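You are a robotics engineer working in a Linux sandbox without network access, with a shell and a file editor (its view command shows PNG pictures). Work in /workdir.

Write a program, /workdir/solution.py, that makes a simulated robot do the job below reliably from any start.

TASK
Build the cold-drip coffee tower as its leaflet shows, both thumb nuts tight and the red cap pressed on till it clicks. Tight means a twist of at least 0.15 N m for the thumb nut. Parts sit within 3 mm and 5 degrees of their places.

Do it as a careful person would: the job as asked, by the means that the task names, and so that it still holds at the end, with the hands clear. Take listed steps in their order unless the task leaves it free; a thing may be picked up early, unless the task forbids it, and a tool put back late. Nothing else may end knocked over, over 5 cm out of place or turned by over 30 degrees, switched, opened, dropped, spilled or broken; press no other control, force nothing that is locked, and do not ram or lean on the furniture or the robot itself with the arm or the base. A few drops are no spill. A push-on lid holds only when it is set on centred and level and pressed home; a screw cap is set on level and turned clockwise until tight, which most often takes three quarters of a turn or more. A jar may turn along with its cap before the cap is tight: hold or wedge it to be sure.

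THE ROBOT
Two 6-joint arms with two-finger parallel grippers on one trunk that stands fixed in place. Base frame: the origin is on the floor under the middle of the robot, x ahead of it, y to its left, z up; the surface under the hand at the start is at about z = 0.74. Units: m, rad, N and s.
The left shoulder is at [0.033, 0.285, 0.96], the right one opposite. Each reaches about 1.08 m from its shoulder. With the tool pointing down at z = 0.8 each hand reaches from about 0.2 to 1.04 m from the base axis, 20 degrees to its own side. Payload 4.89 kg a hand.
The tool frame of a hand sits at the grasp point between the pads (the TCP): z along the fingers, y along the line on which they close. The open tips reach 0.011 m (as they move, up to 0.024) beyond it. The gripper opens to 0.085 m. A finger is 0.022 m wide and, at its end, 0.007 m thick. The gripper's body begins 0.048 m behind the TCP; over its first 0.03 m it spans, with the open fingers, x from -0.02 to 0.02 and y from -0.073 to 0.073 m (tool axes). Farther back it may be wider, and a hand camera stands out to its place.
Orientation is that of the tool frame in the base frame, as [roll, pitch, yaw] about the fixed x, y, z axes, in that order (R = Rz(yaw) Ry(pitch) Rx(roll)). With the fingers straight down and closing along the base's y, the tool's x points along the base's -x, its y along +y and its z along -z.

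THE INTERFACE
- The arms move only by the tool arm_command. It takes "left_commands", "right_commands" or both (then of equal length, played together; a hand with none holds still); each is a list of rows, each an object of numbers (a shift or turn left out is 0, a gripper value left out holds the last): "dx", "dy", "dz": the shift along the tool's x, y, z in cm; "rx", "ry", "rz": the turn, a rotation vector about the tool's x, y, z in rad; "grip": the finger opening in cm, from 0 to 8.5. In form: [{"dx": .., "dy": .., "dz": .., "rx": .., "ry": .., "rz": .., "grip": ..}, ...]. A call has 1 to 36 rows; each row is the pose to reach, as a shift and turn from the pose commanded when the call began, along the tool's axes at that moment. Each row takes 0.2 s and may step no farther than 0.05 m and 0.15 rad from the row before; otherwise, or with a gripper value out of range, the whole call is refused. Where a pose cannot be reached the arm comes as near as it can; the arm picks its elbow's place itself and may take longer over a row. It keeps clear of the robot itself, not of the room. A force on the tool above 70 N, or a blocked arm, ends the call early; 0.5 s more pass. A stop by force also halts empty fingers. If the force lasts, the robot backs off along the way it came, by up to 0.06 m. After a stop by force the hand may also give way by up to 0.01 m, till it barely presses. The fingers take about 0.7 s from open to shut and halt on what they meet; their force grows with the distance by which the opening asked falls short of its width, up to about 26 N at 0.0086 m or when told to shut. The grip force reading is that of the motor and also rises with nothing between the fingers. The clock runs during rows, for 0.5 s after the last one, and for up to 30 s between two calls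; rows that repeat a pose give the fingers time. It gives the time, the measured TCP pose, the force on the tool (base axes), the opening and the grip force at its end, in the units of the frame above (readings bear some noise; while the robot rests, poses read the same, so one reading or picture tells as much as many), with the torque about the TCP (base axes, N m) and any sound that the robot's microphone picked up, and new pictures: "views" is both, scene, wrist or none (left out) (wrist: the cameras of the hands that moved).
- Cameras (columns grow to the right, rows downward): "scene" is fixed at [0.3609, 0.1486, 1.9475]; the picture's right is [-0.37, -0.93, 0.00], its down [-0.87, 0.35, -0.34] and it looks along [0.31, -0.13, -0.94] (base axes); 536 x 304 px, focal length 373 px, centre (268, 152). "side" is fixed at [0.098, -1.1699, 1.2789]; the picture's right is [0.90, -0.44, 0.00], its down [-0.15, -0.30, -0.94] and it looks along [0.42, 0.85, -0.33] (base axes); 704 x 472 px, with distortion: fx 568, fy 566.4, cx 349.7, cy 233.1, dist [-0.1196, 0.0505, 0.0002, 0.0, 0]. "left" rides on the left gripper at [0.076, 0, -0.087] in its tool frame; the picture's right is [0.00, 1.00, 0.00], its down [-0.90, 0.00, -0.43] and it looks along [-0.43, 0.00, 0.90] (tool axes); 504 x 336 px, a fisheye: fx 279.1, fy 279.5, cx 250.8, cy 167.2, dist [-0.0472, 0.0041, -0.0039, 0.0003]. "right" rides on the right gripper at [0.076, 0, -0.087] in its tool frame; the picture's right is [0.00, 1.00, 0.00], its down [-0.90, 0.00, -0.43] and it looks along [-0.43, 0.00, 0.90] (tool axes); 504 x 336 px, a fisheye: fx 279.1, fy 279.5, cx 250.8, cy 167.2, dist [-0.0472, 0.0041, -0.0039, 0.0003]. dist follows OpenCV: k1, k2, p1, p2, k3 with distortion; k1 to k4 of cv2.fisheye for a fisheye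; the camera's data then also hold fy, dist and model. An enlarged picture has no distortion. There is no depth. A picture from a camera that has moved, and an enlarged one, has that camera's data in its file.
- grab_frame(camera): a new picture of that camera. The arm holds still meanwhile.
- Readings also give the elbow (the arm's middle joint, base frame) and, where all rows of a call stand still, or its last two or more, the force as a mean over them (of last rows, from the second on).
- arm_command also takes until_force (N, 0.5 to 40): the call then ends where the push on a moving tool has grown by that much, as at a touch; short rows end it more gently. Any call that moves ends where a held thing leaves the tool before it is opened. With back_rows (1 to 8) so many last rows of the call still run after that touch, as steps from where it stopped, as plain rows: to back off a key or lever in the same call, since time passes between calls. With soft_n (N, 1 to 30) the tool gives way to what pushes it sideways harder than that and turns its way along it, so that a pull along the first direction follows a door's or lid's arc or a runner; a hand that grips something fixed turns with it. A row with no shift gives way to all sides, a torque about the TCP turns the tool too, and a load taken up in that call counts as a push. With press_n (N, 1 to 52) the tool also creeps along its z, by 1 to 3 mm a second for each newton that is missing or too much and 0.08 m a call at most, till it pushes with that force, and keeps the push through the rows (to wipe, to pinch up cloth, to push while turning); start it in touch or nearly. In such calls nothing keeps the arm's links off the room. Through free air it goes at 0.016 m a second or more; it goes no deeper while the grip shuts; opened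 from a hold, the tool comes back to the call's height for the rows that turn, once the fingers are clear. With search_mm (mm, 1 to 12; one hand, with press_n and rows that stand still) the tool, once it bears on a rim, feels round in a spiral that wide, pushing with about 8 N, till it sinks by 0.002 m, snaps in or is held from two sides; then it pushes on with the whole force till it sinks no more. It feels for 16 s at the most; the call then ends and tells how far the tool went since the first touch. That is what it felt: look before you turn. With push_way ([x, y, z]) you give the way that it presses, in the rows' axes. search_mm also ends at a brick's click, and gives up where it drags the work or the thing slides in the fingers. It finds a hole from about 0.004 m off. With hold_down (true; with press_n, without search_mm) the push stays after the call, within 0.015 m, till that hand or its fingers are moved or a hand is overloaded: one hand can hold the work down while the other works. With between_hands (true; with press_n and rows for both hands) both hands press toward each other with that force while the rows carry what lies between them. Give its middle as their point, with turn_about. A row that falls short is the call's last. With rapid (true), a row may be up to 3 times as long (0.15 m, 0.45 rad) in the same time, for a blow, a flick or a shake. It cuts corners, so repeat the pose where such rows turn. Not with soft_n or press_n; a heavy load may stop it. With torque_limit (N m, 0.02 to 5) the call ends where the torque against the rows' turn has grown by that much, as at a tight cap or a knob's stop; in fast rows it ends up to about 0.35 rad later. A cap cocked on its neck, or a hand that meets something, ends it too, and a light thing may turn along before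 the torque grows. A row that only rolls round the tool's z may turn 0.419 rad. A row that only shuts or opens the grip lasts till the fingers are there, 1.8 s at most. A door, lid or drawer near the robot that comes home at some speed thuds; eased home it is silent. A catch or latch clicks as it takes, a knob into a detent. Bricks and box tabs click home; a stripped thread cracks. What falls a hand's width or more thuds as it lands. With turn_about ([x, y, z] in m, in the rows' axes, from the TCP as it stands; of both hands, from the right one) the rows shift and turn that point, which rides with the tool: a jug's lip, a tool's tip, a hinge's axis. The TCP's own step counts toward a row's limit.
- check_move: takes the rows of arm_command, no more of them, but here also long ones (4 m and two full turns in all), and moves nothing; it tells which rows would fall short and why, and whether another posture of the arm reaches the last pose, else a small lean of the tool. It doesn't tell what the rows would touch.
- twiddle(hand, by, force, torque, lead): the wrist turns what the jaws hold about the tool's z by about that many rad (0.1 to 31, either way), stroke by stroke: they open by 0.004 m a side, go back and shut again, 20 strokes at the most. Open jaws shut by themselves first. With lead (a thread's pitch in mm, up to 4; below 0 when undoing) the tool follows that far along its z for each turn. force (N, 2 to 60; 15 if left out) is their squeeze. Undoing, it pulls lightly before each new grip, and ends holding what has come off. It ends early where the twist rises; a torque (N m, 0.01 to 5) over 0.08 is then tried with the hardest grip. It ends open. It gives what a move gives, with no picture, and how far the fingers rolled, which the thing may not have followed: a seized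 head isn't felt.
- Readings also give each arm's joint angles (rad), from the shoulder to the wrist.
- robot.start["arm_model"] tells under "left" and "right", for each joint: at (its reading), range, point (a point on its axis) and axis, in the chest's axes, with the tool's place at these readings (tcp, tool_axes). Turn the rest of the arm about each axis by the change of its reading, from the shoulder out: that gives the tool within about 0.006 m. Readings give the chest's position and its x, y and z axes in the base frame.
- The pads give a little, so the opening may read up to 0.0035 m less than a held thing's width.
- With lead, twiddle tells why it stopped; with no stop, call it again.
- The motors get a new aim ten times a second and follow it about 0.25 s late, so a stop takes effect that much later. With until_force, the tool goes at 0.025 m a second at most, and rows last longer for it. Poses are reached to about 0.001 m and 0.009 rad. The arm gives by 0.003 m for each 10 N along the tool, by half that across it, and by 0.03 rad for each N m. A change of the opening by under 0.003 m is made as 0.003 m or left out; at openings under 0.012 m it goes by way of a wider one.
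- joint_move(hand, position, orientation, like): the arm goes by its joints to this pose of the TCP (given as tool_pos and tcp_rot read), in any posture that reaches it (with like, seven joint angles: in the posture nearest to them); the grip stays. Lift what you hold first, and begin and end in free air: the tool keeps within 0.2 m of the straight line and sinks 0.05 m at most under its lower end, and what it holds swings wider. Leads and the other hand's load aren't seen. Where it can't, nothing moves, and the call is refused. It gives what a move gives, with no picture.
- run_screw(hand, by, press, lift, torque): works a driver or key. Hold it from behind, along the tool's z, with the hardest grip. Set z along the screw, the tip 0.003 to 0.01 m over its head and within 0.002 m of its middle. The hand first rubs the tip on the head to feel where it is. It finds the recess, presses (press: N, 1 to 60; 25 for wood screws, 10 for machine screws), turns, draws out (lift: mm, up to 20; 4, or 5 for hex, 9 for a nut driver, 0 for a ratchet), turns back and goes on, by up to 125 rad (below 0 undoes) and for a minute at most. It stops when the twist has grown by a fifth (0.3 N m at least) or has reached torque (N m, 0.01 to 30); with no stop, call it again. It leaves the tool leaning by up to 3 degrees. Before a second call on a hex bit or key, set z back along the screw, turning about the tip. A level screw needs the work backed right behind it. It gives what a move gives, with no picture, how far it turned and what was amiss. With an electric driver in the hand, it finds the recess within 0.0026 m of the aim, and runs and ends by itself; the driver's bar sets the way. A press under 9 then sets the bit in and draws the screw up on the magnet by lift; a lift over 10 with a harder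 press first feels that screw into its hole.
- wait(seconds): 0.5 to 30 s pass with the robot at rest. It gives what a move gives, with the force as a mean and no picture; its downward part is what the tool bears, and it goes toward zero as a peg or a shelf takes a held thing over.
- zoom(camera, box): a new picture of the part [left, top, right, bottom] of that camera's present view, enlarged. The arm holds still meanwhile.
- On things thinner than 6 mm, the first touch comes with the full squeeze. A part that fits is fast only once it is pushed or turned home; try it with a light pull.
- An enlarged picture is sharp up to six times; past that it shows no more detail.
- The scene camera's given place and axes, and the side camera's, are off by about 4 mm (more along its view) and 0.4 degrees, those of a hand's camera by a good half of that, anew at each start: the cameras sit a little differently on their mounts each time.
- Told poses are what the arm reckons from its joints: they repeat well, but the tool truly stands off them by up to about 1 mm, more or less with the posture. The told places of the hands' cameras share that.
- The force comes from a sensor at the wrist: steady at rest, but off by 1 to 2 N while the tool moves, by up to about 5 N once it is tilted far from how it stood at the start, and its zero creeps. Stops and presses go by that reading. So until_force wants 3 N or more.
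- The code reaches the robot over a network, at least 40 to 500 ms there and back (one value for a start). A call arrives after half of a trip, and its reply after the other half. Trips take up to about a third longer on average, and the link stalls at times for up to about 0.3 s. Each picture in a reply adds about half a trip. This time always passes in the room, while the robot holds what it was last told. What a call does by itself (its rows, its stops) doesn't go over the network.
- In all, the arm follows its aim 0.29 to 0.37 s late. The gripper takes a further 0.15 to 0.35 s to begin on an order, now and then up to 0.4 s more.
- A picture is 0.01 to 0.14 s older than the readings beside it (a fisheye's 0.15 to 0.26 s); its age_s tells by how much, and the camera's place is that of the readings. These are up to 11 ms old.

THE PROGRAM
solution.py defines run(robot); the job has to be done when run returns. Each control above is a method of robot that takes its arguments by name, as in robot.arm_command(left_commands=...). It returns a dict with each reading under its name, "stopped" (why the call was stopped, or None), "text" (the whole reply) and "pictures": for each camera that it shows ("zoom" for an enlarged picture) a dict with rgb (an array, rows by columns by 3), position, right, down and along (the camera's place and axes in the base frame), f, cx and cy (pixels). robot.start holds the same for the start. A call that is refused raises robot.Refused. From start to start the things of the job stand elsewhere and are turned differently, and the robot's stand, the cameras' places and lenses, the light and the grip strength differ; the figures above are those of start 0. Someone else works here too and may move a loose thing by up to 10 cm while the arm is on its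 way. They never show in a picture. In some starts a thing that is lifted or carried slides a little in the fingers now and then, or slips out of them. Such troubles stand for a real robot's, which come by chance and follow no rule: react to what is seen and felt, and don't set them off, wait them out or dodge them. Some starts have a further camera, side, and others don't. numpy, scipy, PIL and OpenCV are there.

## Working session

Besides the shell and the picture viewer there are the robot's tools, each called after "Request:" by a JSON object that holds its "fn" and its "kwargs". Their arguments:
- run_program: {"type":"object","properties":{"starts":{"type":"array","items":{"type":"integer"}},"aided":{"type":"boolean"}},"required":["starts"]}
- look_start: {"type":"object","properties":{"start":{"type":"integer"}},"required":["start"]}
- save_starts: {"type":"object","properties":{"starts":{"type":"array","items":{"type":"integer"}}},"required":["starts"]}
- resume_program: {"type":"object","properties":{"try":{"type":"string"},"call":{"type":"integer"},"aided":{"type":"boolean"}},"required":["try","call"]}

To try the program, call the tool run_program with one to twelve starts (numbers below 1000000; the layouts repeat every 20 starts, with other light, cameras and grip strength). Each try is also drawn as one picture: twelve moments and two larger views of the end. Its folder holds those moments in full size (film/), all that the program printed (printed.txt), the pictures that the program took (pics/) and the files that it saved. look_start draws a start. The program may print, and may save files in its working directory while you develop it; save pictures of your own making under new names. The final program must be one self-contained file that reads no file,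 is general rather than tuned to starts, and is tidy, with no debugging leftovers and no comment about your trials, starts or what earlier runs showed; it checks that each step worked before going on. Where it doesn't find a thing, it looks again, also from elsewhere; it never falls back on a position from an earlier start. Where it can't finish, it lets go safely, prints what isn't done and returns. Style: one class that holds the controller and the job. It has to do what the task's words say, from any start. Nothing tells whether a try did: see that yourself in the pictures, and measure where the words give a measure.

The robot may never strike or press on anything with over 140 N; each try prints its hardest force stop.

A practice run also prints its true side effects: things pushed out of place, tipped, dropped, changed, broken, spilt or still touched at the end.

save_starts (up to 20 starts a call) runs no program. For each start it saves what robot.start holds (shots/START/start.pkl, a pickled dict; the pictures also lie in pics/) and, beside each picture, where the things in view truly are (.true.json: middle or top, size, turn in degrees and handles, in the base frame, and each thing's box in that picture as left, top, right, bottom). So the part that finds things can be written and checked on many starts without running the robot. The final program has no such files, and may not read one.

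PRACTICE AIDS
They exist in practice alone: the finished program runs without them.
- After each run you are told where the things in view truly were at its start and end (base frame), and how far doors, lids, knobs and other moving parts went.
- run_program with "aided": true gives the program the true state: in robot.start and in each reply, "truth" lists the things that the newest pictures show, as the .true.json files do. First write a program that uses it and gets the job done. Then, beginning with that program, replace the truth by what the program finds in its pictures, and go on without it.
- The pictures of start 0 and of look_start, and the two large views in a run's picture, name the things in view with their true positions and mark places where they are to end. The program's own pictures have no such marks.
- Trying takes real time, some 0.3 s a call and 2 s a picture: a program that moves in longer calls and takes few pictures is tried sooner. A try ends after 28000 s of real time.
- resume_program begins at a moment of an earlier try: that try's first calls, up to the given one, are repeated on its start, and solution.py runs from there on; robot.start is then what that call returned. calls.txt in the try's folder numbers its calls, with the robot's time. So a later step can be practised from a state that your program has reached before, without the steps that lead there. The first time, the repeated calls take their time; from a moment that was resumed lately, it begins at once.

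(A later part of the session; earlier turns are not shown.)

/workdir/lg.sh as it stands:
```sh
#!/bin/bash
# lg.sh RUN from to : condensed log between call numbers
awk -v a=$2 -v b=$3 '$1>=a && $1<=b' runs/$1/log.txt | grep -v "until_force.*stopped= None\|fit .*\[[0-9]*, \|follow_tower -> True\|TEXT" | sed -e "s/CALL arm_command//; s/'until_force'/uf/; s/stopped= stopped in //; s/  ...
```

View /workdir/runs/021_start28/film.png

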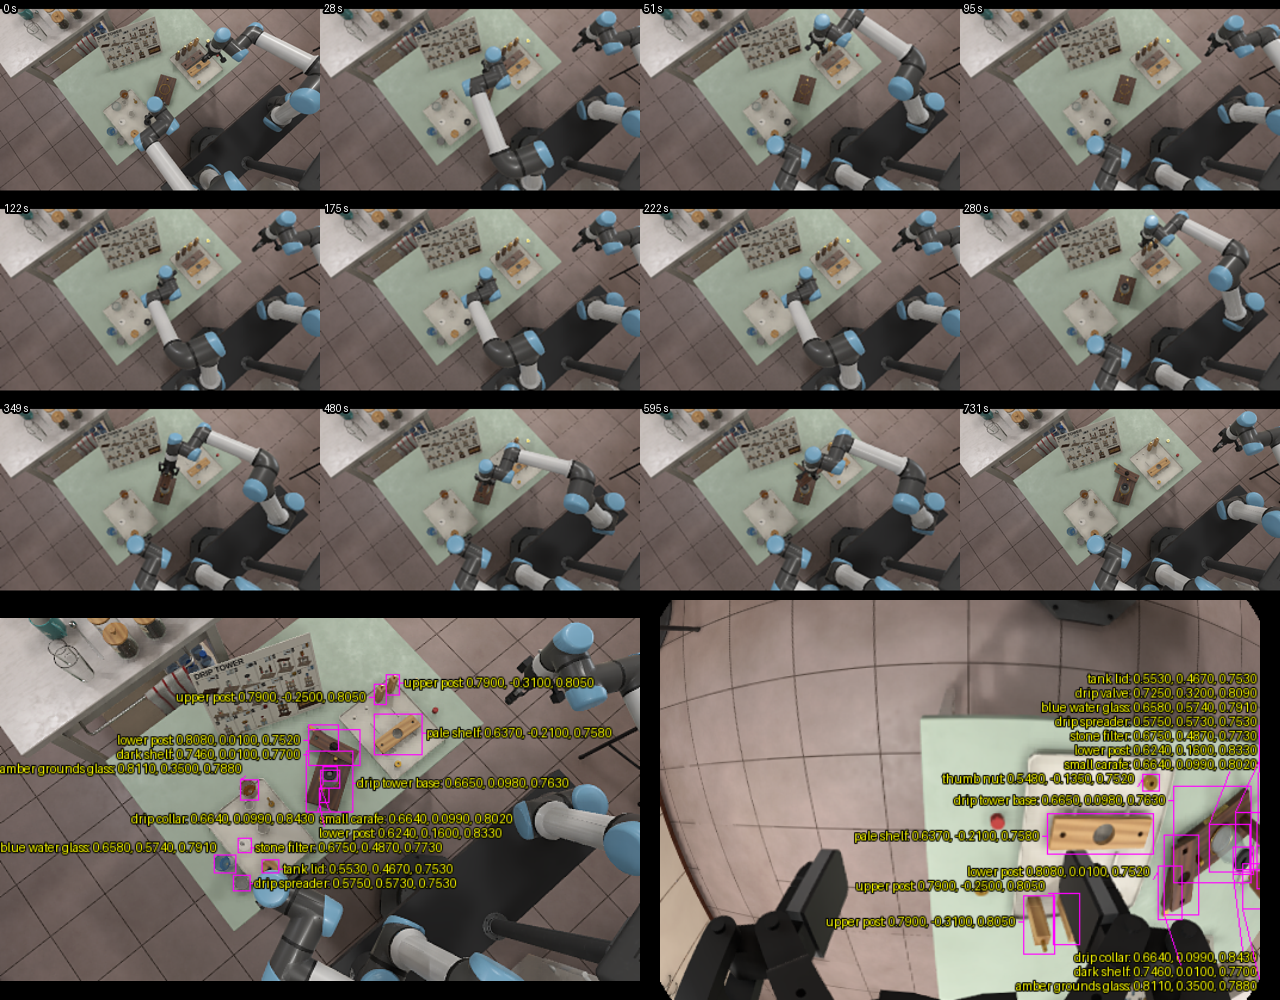

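```bash
cd /workdir && grep -A14 "STEP 17 cap 0" runs/021_start35/log.txt | cut -c1-160; grep "find -> ('cap\|base_shift\|find_trays" runs/021_start35/log.txt | head -5| cut -c1-160; echo; grep -A200 "STEP 13 nut 0" runs/021_start32/log.txt | grep "plan\|put_down" | head -8 | cut -c1-160; grep "find -> ('nut\|base_shift\|find_trays" runs/021_start32/log.txt | head -6| cut -c1-160; echo;  grep -A150 "STEP 16 lid 0" runs/021_start24/log.txt | grep " fit lid\|find\|TROUB\|plan" | head -42 | cut -c1-160
```

```text
 554  1208 === STEP 17 cap 0
 554  1208 plan -> total 103.1 right direct True cost 1.0 grip (0.0 0.0 34.3 t180.0) open 36 heading 0 
 554  1208 TROUBLE it is out of reach ['fetch']
 554  1208 === STEP 17 cap 1
 571  1229  find -> ('cap', 0.0, 0.743, ('0.54', '(680.4 -263.4 743.6 t0.0)')) 
 571  1229  find -> ('cap', 0.0, 0.758, ('0.39', '(680.5 -263.1 745.9 t0.0)')) 
 571  1229  find -> ('cap', np.float64(1.57), 0.743, ('0.19', '(688.1 -256.6 754.6 t87.3)')) 
 571  1229  find -> ('cap', np.float64(1.57), 0.758, None) 
 571  1229  find -> ('cap', 3.14, 0.743, ('0.27', '(680.5 -263.4 760.0 t180.0)')) 
 571  1229  find -> ('cap', 3.14, 0.758, ('0.22', '(684.2 -263.9 774.1 t167.0)')) 
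 571  1229 search -> [('cap', '(680.4 -263.4 743.6 t0.0)')] cpu 4
 571  1229 plan -> total 103.1 right direct True cost 1.0 grip (0.0 0.0 34.3 t180.0) open 36 heading 0 
 571  1229 TROUBLE it is out of reach ['fetch']
 571  1229 === STEP 17 cap 2
 588  1252  find -> ('cap', 0.0, 0.743, ('0.51', '(680.1 -263.4 743.3 t0.0)')) 
  62   104  find_trays -> ['(841.4 374.5 740.0 t0.0)', '(820.7 -265.7 740.0 t0.0)'] 
  62   104  find -> ('cap', 0, 0.743, ('0.51', '(679.9 -263.9 742.9 t1.4)')) 
  62   104  base_shift -> [-80. -10.   0.] 
  84   147  base_shift -> [-20. -10.   0.] 
  94   170  base_shift -> [0. 0. 0.] 

 424   832 plan -> total 27.1 right direct False cost 3.6 grip (-11.9 0.0 30.1 t134.2) open 39 heading 90 cpu 12
 445   885 put_down -> [('nut', '(810.1 21.9 748.0 t89.9)')] 
 445   885 plan -> total 22.6 right direct False cost 2.5 grip (-18.6 0.0 20.2 t108.4) open 39 heading 10 cpu 11
 465   931 put_down -> [('nut', '(810.9 22.5 751.1 t90.2)')] 
 465   931 plan -> total 22.4 right direct False cost 2.3 grip (-15.8 0.0 19.2 t108.4) open 39 heading 125 cpu 14
 485   980 put_down -> [('nut', '(810.6 21.8 752.2 t89.9)')] cpu 3
 485   980 plan -> total 22.4 right direct False cost 2.3 grip (-13.5 0.0 23.7 t125.6) open 39 heading -100 cpu 15
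 505  1026 put_down -> [('nut', '(811.0 22.2 749.7 t90.2)')] 
  62    98  find_trays -> ['(778.7 480.9 740.0 t0.0)', '(771.5 -165.5 740.1 t0.0)'] 
  62    98  find -> ('nut', 0, 0.743, ('0.33', '(648.8 -54.1 743.9 t0.0)')) 
  62    98  find -> ('nut', 0, 0.743, ('0.33', '(832.4 -354.9 740.6 t0.0)')) 
  62    98  base_shift -> [-140.  -30.    0.] 
  89   153  base_shift -> [-60.   0.   0.] 
  99   177  base_shift -> [-10.   0.   0.] 

 653  1384 plan -> total 0.1 left direct True cost 0.0 grip (0.0 0.0 29.3 t180.0) open 72 heading -0 
 655  1389  fit lid [655] q0.90 [0.4 0.2 -0.3|0.0 -0.0 -0.0] (733.3 361.5 744.0 t0.0) err [-0.7 -0.5  0. ]
 655  1389  fit lid [655] q0.90 [0.0 0.0 -0.0|0.0 -0.0 -0.0] (733.3 361.6 744.0 t0.1) err [-0.7 -0.5  0. ]
 659  1397  fit lid [659] q0.18 [-2.1 8.3 -1.7|-0.0 0.0 -0.0] (731.2 369.8 742.4 t0.0) err [ 53.2 -35.2  -1.6]
 659  1397 TROUBLE it is not where it was seen ['fetch', 'pick', 'reach_for', 'look_again']
 675  1414  find -> ('lid', 0.0, 0.743, ('0.45', '(676.8 404.5 744.1 t0.0)')) 
 675  1414  find -> ('lid', 0.0, 0.758, ('0.36', '(677.0 404.2 745.9 t0.1)')) 
 675  1414  find -> ('lid', np.float64(1.4), 0.743, ('0.59', '(746.6 -6.0 770.0 t78.4)')) 
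 675  1414  find -> ('lid', np.float64(1.4), 0.758, ('0.60', '(743.4 -4.5 785.5 t77.6)')) 
 675  1414  find -> ('lid', 3.14, 0.743, ('0.19', '(677.1 404.4 763.3 t177.1)')) 
 675  1414  find -> ('lid', 3.14, 0.758, ('0.21', '(677.4 404.4 770.4 t180.0)')) 
 675  1414 plan -> total 19.0 right direct False cost 2.4 grip (-4.2 0.0 24.9 t134.2) open 72 heading 54 cpu 7
 679  1436  fit lid [679] q0.28 [-6.6 1.5 0.7|-0.1 -0.3 0.0] (736.8 -3.0 786.2 t77.3) err [  67.2 -410.4   35.2]
 679  1436 TROUBLE it is not where it was seen ['fetch', 'pick', 'reach_for', 'look_again']
 696  1457  find -> ('lid', 0.0, 0.743, ('0.44', '(676.7 404.7 744.2 t0.1)')) 
 696  1457  find -> ('lid', 0.0, 0.758, ('0.32', '(677.8 404.6 747.1 t4.4)')) 
 696  1457  find -> ('lid', np.float64(1.4), 0.743, ('0.61', '(750.0 -0.7 768.6 t76.2)')) 
 696  1457  find -> ('lid', np.float64(1.4), 0.758, None) 
 696  1457  find -> ('lid', 3.14, 0.743, ('0.18', '(677.9 404.6 767.5 t174.2)')) 
 696  1457  find -> ('lid', 3.14, 0.758, ('0.21', '(677.3 404.6 770.6 t180.0)')) 
 696  1457 plan -> total 19.2 right direct False cost 2.6 grip (-6.3 0.0 27.0 t134.2) open 72 heading 51 cpu 4
 699  1475  fit lid [699] q0.23 [-7.0 -1.7 -0.4|0.5 1.9 0.9] (743.1 -2.4 768.1 t78.2) err [  73.5 -409.8   17. ]
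 699  1475 TROUBLE it is not where it was seen ['fetch', 'pick', 'reach_for', 'look_again']
 716  1497  find -> ('lid', 0.0, 0.743, ('0.46', '(677.7 404.8 745.4 t3.6)')) 
 716  1497  find -> ('lid', 0.0, 0.758, ('0.34', '(677.2 404.3 746.5 t0.1)')) 
 716  1497  find -> ('lid', np.float64(1.4), 0.743, None) 
 716  1497  find -> ('lid', np.float64(1.4), 0.758, ('0.56', '(739.5 -25.5 782.0 t76.6)')) 
 716  1497  find -> ('lid', 3.14, 0.743, ('0.18', '(676.7 404.4 762.9 t180.0)')) 
 716  1497  find -> ('lid', 3.14, 0.758, ('0.21', '(677.4 404.4 770.9 t180.0)')) 
 716  1497 plan -> total 19.0 right direct False cost 2.4 grip (-4.2 0.0 24.9 t134.2) open 72 heading 52 cpu 8
 720  1520  fit lid [720] q0.29 [-8.9 4.9 0.0|0.4 1.2 -1.4] (730.7 -20.7 782.0 t77.8) err [  61.  -428.4   30.9]
 720  1520 TROUBLE it is not where it was seen ['fetch', 'pick', 'reach_for', 'look_again']
 737  1540  find -> ('lid', 0.0, 0.743, ('0.45', '(676.8 404.5 744.7 t0.0)')) 
 737  1540  find -> ('lid', 0.0, 0.758, ('0.36', '(677.0 404.2 746.5 t0.0)')) 
 737  1540  find -> ('lid', np.float64(1.4), 0.743, ('0.62', '(734.6 -40.8 769.8 t79.8)')) 
 737  1540  find -> ('lid', np.float64(1.4), 0.758, ('0.63', '(718.8 -87.6 783.0 t76.7)')) 
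 737  1540  find -> ('lid', 3.14, 0.743, ('0.17', '(676.5 404.5 761.4 t177.7)')) 
 737  1540  find -> ('lid', 3.14, 0.758, ('0.21', '(677.4 404.4 770.8 t180.0)')) 
 737  1540 plan -> total 19.0 right direct False cost 2.4 grip (-4.2 0.0 20.7 t134.2) open 72 heading 52 cpu 10
 740  1564  fit lid [740] q0.24 [-6.4 9.0 -0.0|-0.0 -0.0 0.1] (712.4 -78.6 783.0 t76.7) err [  42.8 -486.1   32.1]
 740  1564 TROUBLE it is not where it was seen ['fetch', 'pick', 'reach_for', 'look_again']
 757  1585  find -> ('lid', 0.0, 0.743, ('0.49', '(676.6 404.8 744.7 t1.3)')) 
```

```bash
cd /workdir && grep "TROUBLE\|search ->\|put_down ->\|direct False\|left the tool" runs/021_start24/log.txt | head -22 | sed -e 's/the commanded.*//' | cut -c1-200; ./lg.sh 021_start24 258 283 | head -20; grep -h -A3 "twiddle.*stopped=\|torque_limit\|press_n" runs/021_start36/log.txt | grep "CALL\|is_seated" | sed -e "s/CALL //; s/'hand': //; s/; the commanded.*one//" | cut -c1-250
```

```text
 110   205   CALL arm_command {} stopped= stopped in row 5 (left hand): the held thing left the tool (874.6 486.7 937.3 t179.8) F [ 0.4 -0.4  0. ] T [0.06, 0.07, -0.01] w 25.9 
 110   205 TROUBLE it slipped out of the fingers ['place', 'sight', 'travel', 'rise', 'move', 'glide', 'follow']
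 126   221 search -> [('carafe', '(1037.4 243.8 822.8 t171.7)')] cpu 11
 126   221 plan -> total 46.7 left direct False cost 0.9 grip (-7.0 0.0 8.8 t45.4) open 80 heading -59 cpu 21
 128   255 TROUBLE it is not where it was seen ['fetch', 'pick', 'reach_for', 'look_again']
 144   272 search -> [('carafe', '(882.3 487.9 743.4 t0.0)')] cpu 12
 356   613   CALL arm_command {} stopped= stopped in row 5 (right hand): the held thing left the tool (891.4 -314.7 937.2 t179.9) F [ 0.  -0.1 -0.4] T [0.03, 0.0, -0.01] w 0.0 
 356   613 TROUBLE it slipped out of the fingers ['place', 'sight', 'travel', 'rise', 'move', 'glide', 'follow']
 372   628 search -> [('upper post', '(891.8 -255.3 745.4 t0.3)'), ('upper post', '(892.2 -316.0 744.3 t0.1)')] cpu 8
 409   697   CALL arm_command {} stopped= stopped in row 5 (right hand): the held thing left the tool (891.7 -254.6 934.9 t179.6) F [ 0.5 -0.1 -0.8] T [0.01, 0.09, -0.01] w 0.0 
 409   697 TROUBLE it slipped out of the fingers ['place', 'sight', 'travel', 'rise', 'move', 'glide', 'follow']
 425   713 search -> [('upper post', '(891.5 -255.5 744.6 t0.1)')] cpu 7
 539  1057   CALL arm_command {} stopped= stopped in row 16 (right hand): the held thing left the tool (717.4 -115.3 999.0 t179.3) F [ 0.1 -0.1 -0.3] T [0.02, 0.04, -0.03] w 0.0 ['heard: thud']
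 539  1057 TROUBLE it slipped out of the fingers ['place', 'sight', 'travel', 'glide', 'follow']
 555  1074 search -> [('nut', '(651.1 -139.3 741.8 t4.9)')] cpu 6
 659  1397 TROUBLE it is not where it was seen ['fetch', 'pick', 'reach_for', 'look_again']
 675  1414 search -> [('lid', '(743.4 -4.5 785.5 t77.6)')] cpu 6
 675  1414 plan -> total 19.0 right direct False cost 2.4 grip (-4.2 0.0 24.9 t134.2) open 72 heading 54 cpu 7
 679  1436 TROUBLE it is not where it was seen ['fetch', 'pick', 'reach_for', 'look_again']
 696  1457 search -> [('lid', '(750.0 -0.7 768.6 t76.2)')] cpu 6
 696  1457 plan -> total 19.2 right direct False cost 2.6 grip (-6.3 0.0 27.0 t134.2) open 72 heading 51 cpu 4
 699  1475 TROUBLE it is not where it was seen ['fetch', 'pick', 'reach_for', 'look_again']
 258 455 fit dark shelf [258] q0.87 [0.2 0.5 0.6|0.0 0.0 -0.0] (811.9 -359.3 751.8 t7.0) err [-0. -0.1 -0.3]
 258 455 inspect -> (True, '(-1.0 0.0 21.5 t179.8)', ([ 0.2, -0. ])) 
 258 455 outlook -> [0.0 0.0 93.5|0.0 0.0 0.0] 
 261 461 fit base [261] q0.00 [0.0 0.0 0.0|0.0 0.0 0.0] (692.2 30.2 739.9 t0.0) err [ 1.2 -0.8 -0.1]
 261 461 follow_tower -> False 
 262 461 fit lower post [262] q0.97 [-0.0 0.7 -0.3|-0.0 0.0 0.0] (713.6 101.8 761.2 t0.1) err [ 0.5 -0.2 -0.8]
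 263 461 fit lower post [263] q0.97 [0.4 0.2 0.9|-0.1 -0.2 -0.2] (671.0 -40.7 762.2 t0.3) err [ 0.7 -0.7 0.2]
 266 465 fit dark shelf [266] q0.87 [0.2 -0.4 -0.7|-0.0 -0.0 -0.1] (692.5 29.4 923.6 t0.3) err [ 0.5 -0.5 -0.4]
 266 465 inspect -> (True, '(-0.7 -0.3 22.2 t179.8)', ([ 0.2, -0. ])) 
 269 472 {uf: 4.5} row 19 (right hand): TOUCH (691.0 29.7 891.0 t179.9) F [ 0. -0.5 0.6] w 58.1 
 269 472 place -> [-0.5 -0.2 -1.2|0.2 -0.1 -0.2] 
 270 474 grip -> 63.2 asked 63.0 force 0.1 
 272 475 fit dark shelf [272] q0.93 [-0.4 -0.3 1.5|-0.8 -0.1 -0.3] (691.1 30.0 870.3 t0.7) err [ 0.1 -0.9 0.3]
 272 475 is_seated -> (True, '[-0.8 -0.5 0.3|-0.7 -0.2 -0.5]') 
 272 475 === STEP 6 amber glass 0
 272 475 plan -> total 0.0 left direct True cost 0.0 grip (0.0 0.0 83.3 t180.0) open 70 heading 0 
 276 486 fit amber glass [276] q0.99 [0.1 0.1 1.9|0.0 0.0 -0.1] (877.4 384.8 744.3 t0.1) err [-0.5 -0.2 0.3]
 276 486 fit amber glass [276] q0.99 [-0.0 0.0 0.0|0.0 0.0 -0.0] (877.4 384.8 744.3 t0.1) err [-0.5 -0.2 0.3]
 279 489 fit amber glass [279] q0.99 [-0.1 -0.1 0.0|-0.0 0.0 0.0] (877.3 384.8 744.3 t0.2) err [-0.6 -0.2 0.3]
 282 493 fit amber glass [282] q0.96 [0.1 -0.2 0.1|-0.0 0.0 0.0] (877.5 384.6 744.4 t0.2) err [-0.4 -0.3 0.4]
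 349   651  twiddle {'right', 'by': 14.0, 'lead': 1.25, 'torque': 0.25} stopped= None (701.5 93.1 1035.0 t177.1) F [-0.4  0.2  0.3] T [-0.03, -0.03, -0.02] w 37.2 
 351   707  twiddle {'right', 'by': 14.0, 'lead': 1.25, 'torque': 0.25} stopped= None (704.2 93.9 1022.9 t179.1) F [-0.2  0.2  0. ] T [-0.02, -0.01, -0.01] w 38.8 
 357   725  arm_command {'torque_limit': 0.2} stopped= None (710.1 91.3 1025.2 t179.9) F [-1.8  1.4  0. ] T [0.08, 0.12, 0.02] w 26.0 
 358   730  arm_command {'torque_limit': 0.2} stopped= None (709.7 91.4 1024.8 t179.5) F [-1.6  0.3  0.5] T [-0.13, 0.2, 0.02] w 26.0 
 359   733  arm_command {'torque_limit': 0.2} stopped= None (709.8 91.6 1024.8 t179.7) F [-1.7  0.9  0.4] T [0.06, 0.24, 0.01] w 26.0 
 366   754  arm_command {'torque_limit': 0.2} stopped= None (710.4 91.7 1025.4 t179.8) F [-1.6  0.3  3. ] T [-0.05, 0.1, 0.02] w 23.9 
 367   759  arm_command {'torque_limit': 0.2} stopped= None (710.2 92.3 1025.4 t179.8) F [-1.5  1.8  0.3] T [0.03, 0.12, 0.03] w 23.9 
 368   761  arm_command {'torque_limit': 0.2} stopped= stopped in row 7 (right hand): the torque grew by the amount asked (710.1 92.6 1025.2 t179.9) F [-0.6  1.5  0.3] T [-0.03, 0.03, -0.13] w 23.9 
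 372   782  twiddle {'right', 'by': 6.0, 'lead': 1.25, 'torque': 0.25} stopped= the twist at the wrist rose to the torque asked for (704.7 94.3 1026.3 t179.9) F [-0.4  0.6  0.1] T [-0.07, -0.03, 0.0] w 37.7 
 375   785 is_seated -> (np.True_, '[-0.1 -0.7 1.1|0.1 0.2 59.9]') 
 397   875  twiddle {'right', 'by': 14.0, 'lead': 1.25, 'torque': 0.25} stopped= None (673.0 -51.2 1033.8 t178.5) F [-0.4  0.4  0.2] T [-0.03, -0.04, -0.02] w 38.4 
 399   932  twiddle {'right', 'by': 14.0, 'lead': 1.25, 'torque': 0.25} stopped= None (674.8 -50.4 1021.9 t178.8) F [-0.7  0.4  0.3] T [-0.04, -0.07, -0.01] w 38.4 
 405   950  arm_command {'torque_limit': 0.2} stopped= None (670.2 -48.4 1025.7 t179.8) F [ 1.3 -0.2 -0.2] T [-0.1, -0.23, 0.02] w 23.9 
 406   955  arm_command {'torque_limit': 0.2} stopped= None (670.8 -48.5 1025.3 t179.9) F [1.2 0.9 0.9] T [0.02, -0.31, 0.02] w 23.9 
 407   958  arm_command {'torque_limit': 0.2} stopped= None (670.6 -48.5 1025.2 t179.8) F [1.2 0.5 0.6] T [-0.06, -0.28, 0.02] w 23.9 
 414   979  arm_command {'torque_limit': 0.2} stopped= None (670.0 -49.2 1025.6 t179.9) F [ 0.6 -0.4  0.7] T [-0.21, -0.14, 0.01] w 26.0 
 415   984  arm_command {'torque_limit': 0.2} stopped= None (669.8 -49.0 1025.4 t179.9) F [1.  0.3 0.5] T [0.03, -0.3, 0.04] w 26.0 
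 416   987  arm_command {'torque_limit': 0.2} stopped= None (669.3 -48.3 1025.3 t179.8) F [-0.1  0.4  0.7] T [-0.06, -0.08, 0.14] w 26.0 
 423  1004  arm_command {'torque_limit': 0.2} stopped= stopped in row 3 (right hand): the torque grew by the amount asked (670.6 -49.1 1026.4 t179.9) F [0.7 0.4 0.4] T [-0.09, -0.07, -0.16] w 23.9 
 428  1026  twiddle {'right', 'by': 6.0, 'lead': 1.25, 'torque': 0.25} stopped= the twist at the wrist rose to the torque asked for (675.6 -50.1 1025.6 t179.9) F [-0.2  0.5  0.2] T [-0.04, -0.01, 0.0] w 38.8 
 431  1029 is_seated -> (np.True_, '[-0.1 -0.5 -0.4|0.8 -0.4 -59.9]') 
 531  1201  arm_command {'press_n': 20} stopped= None (688.8 21.5 1128.6 t179.3) F [-0.8  0.5 21.2] T [-0.06, 0.0, 0.01] w 0.0 ['heard: snap']
```

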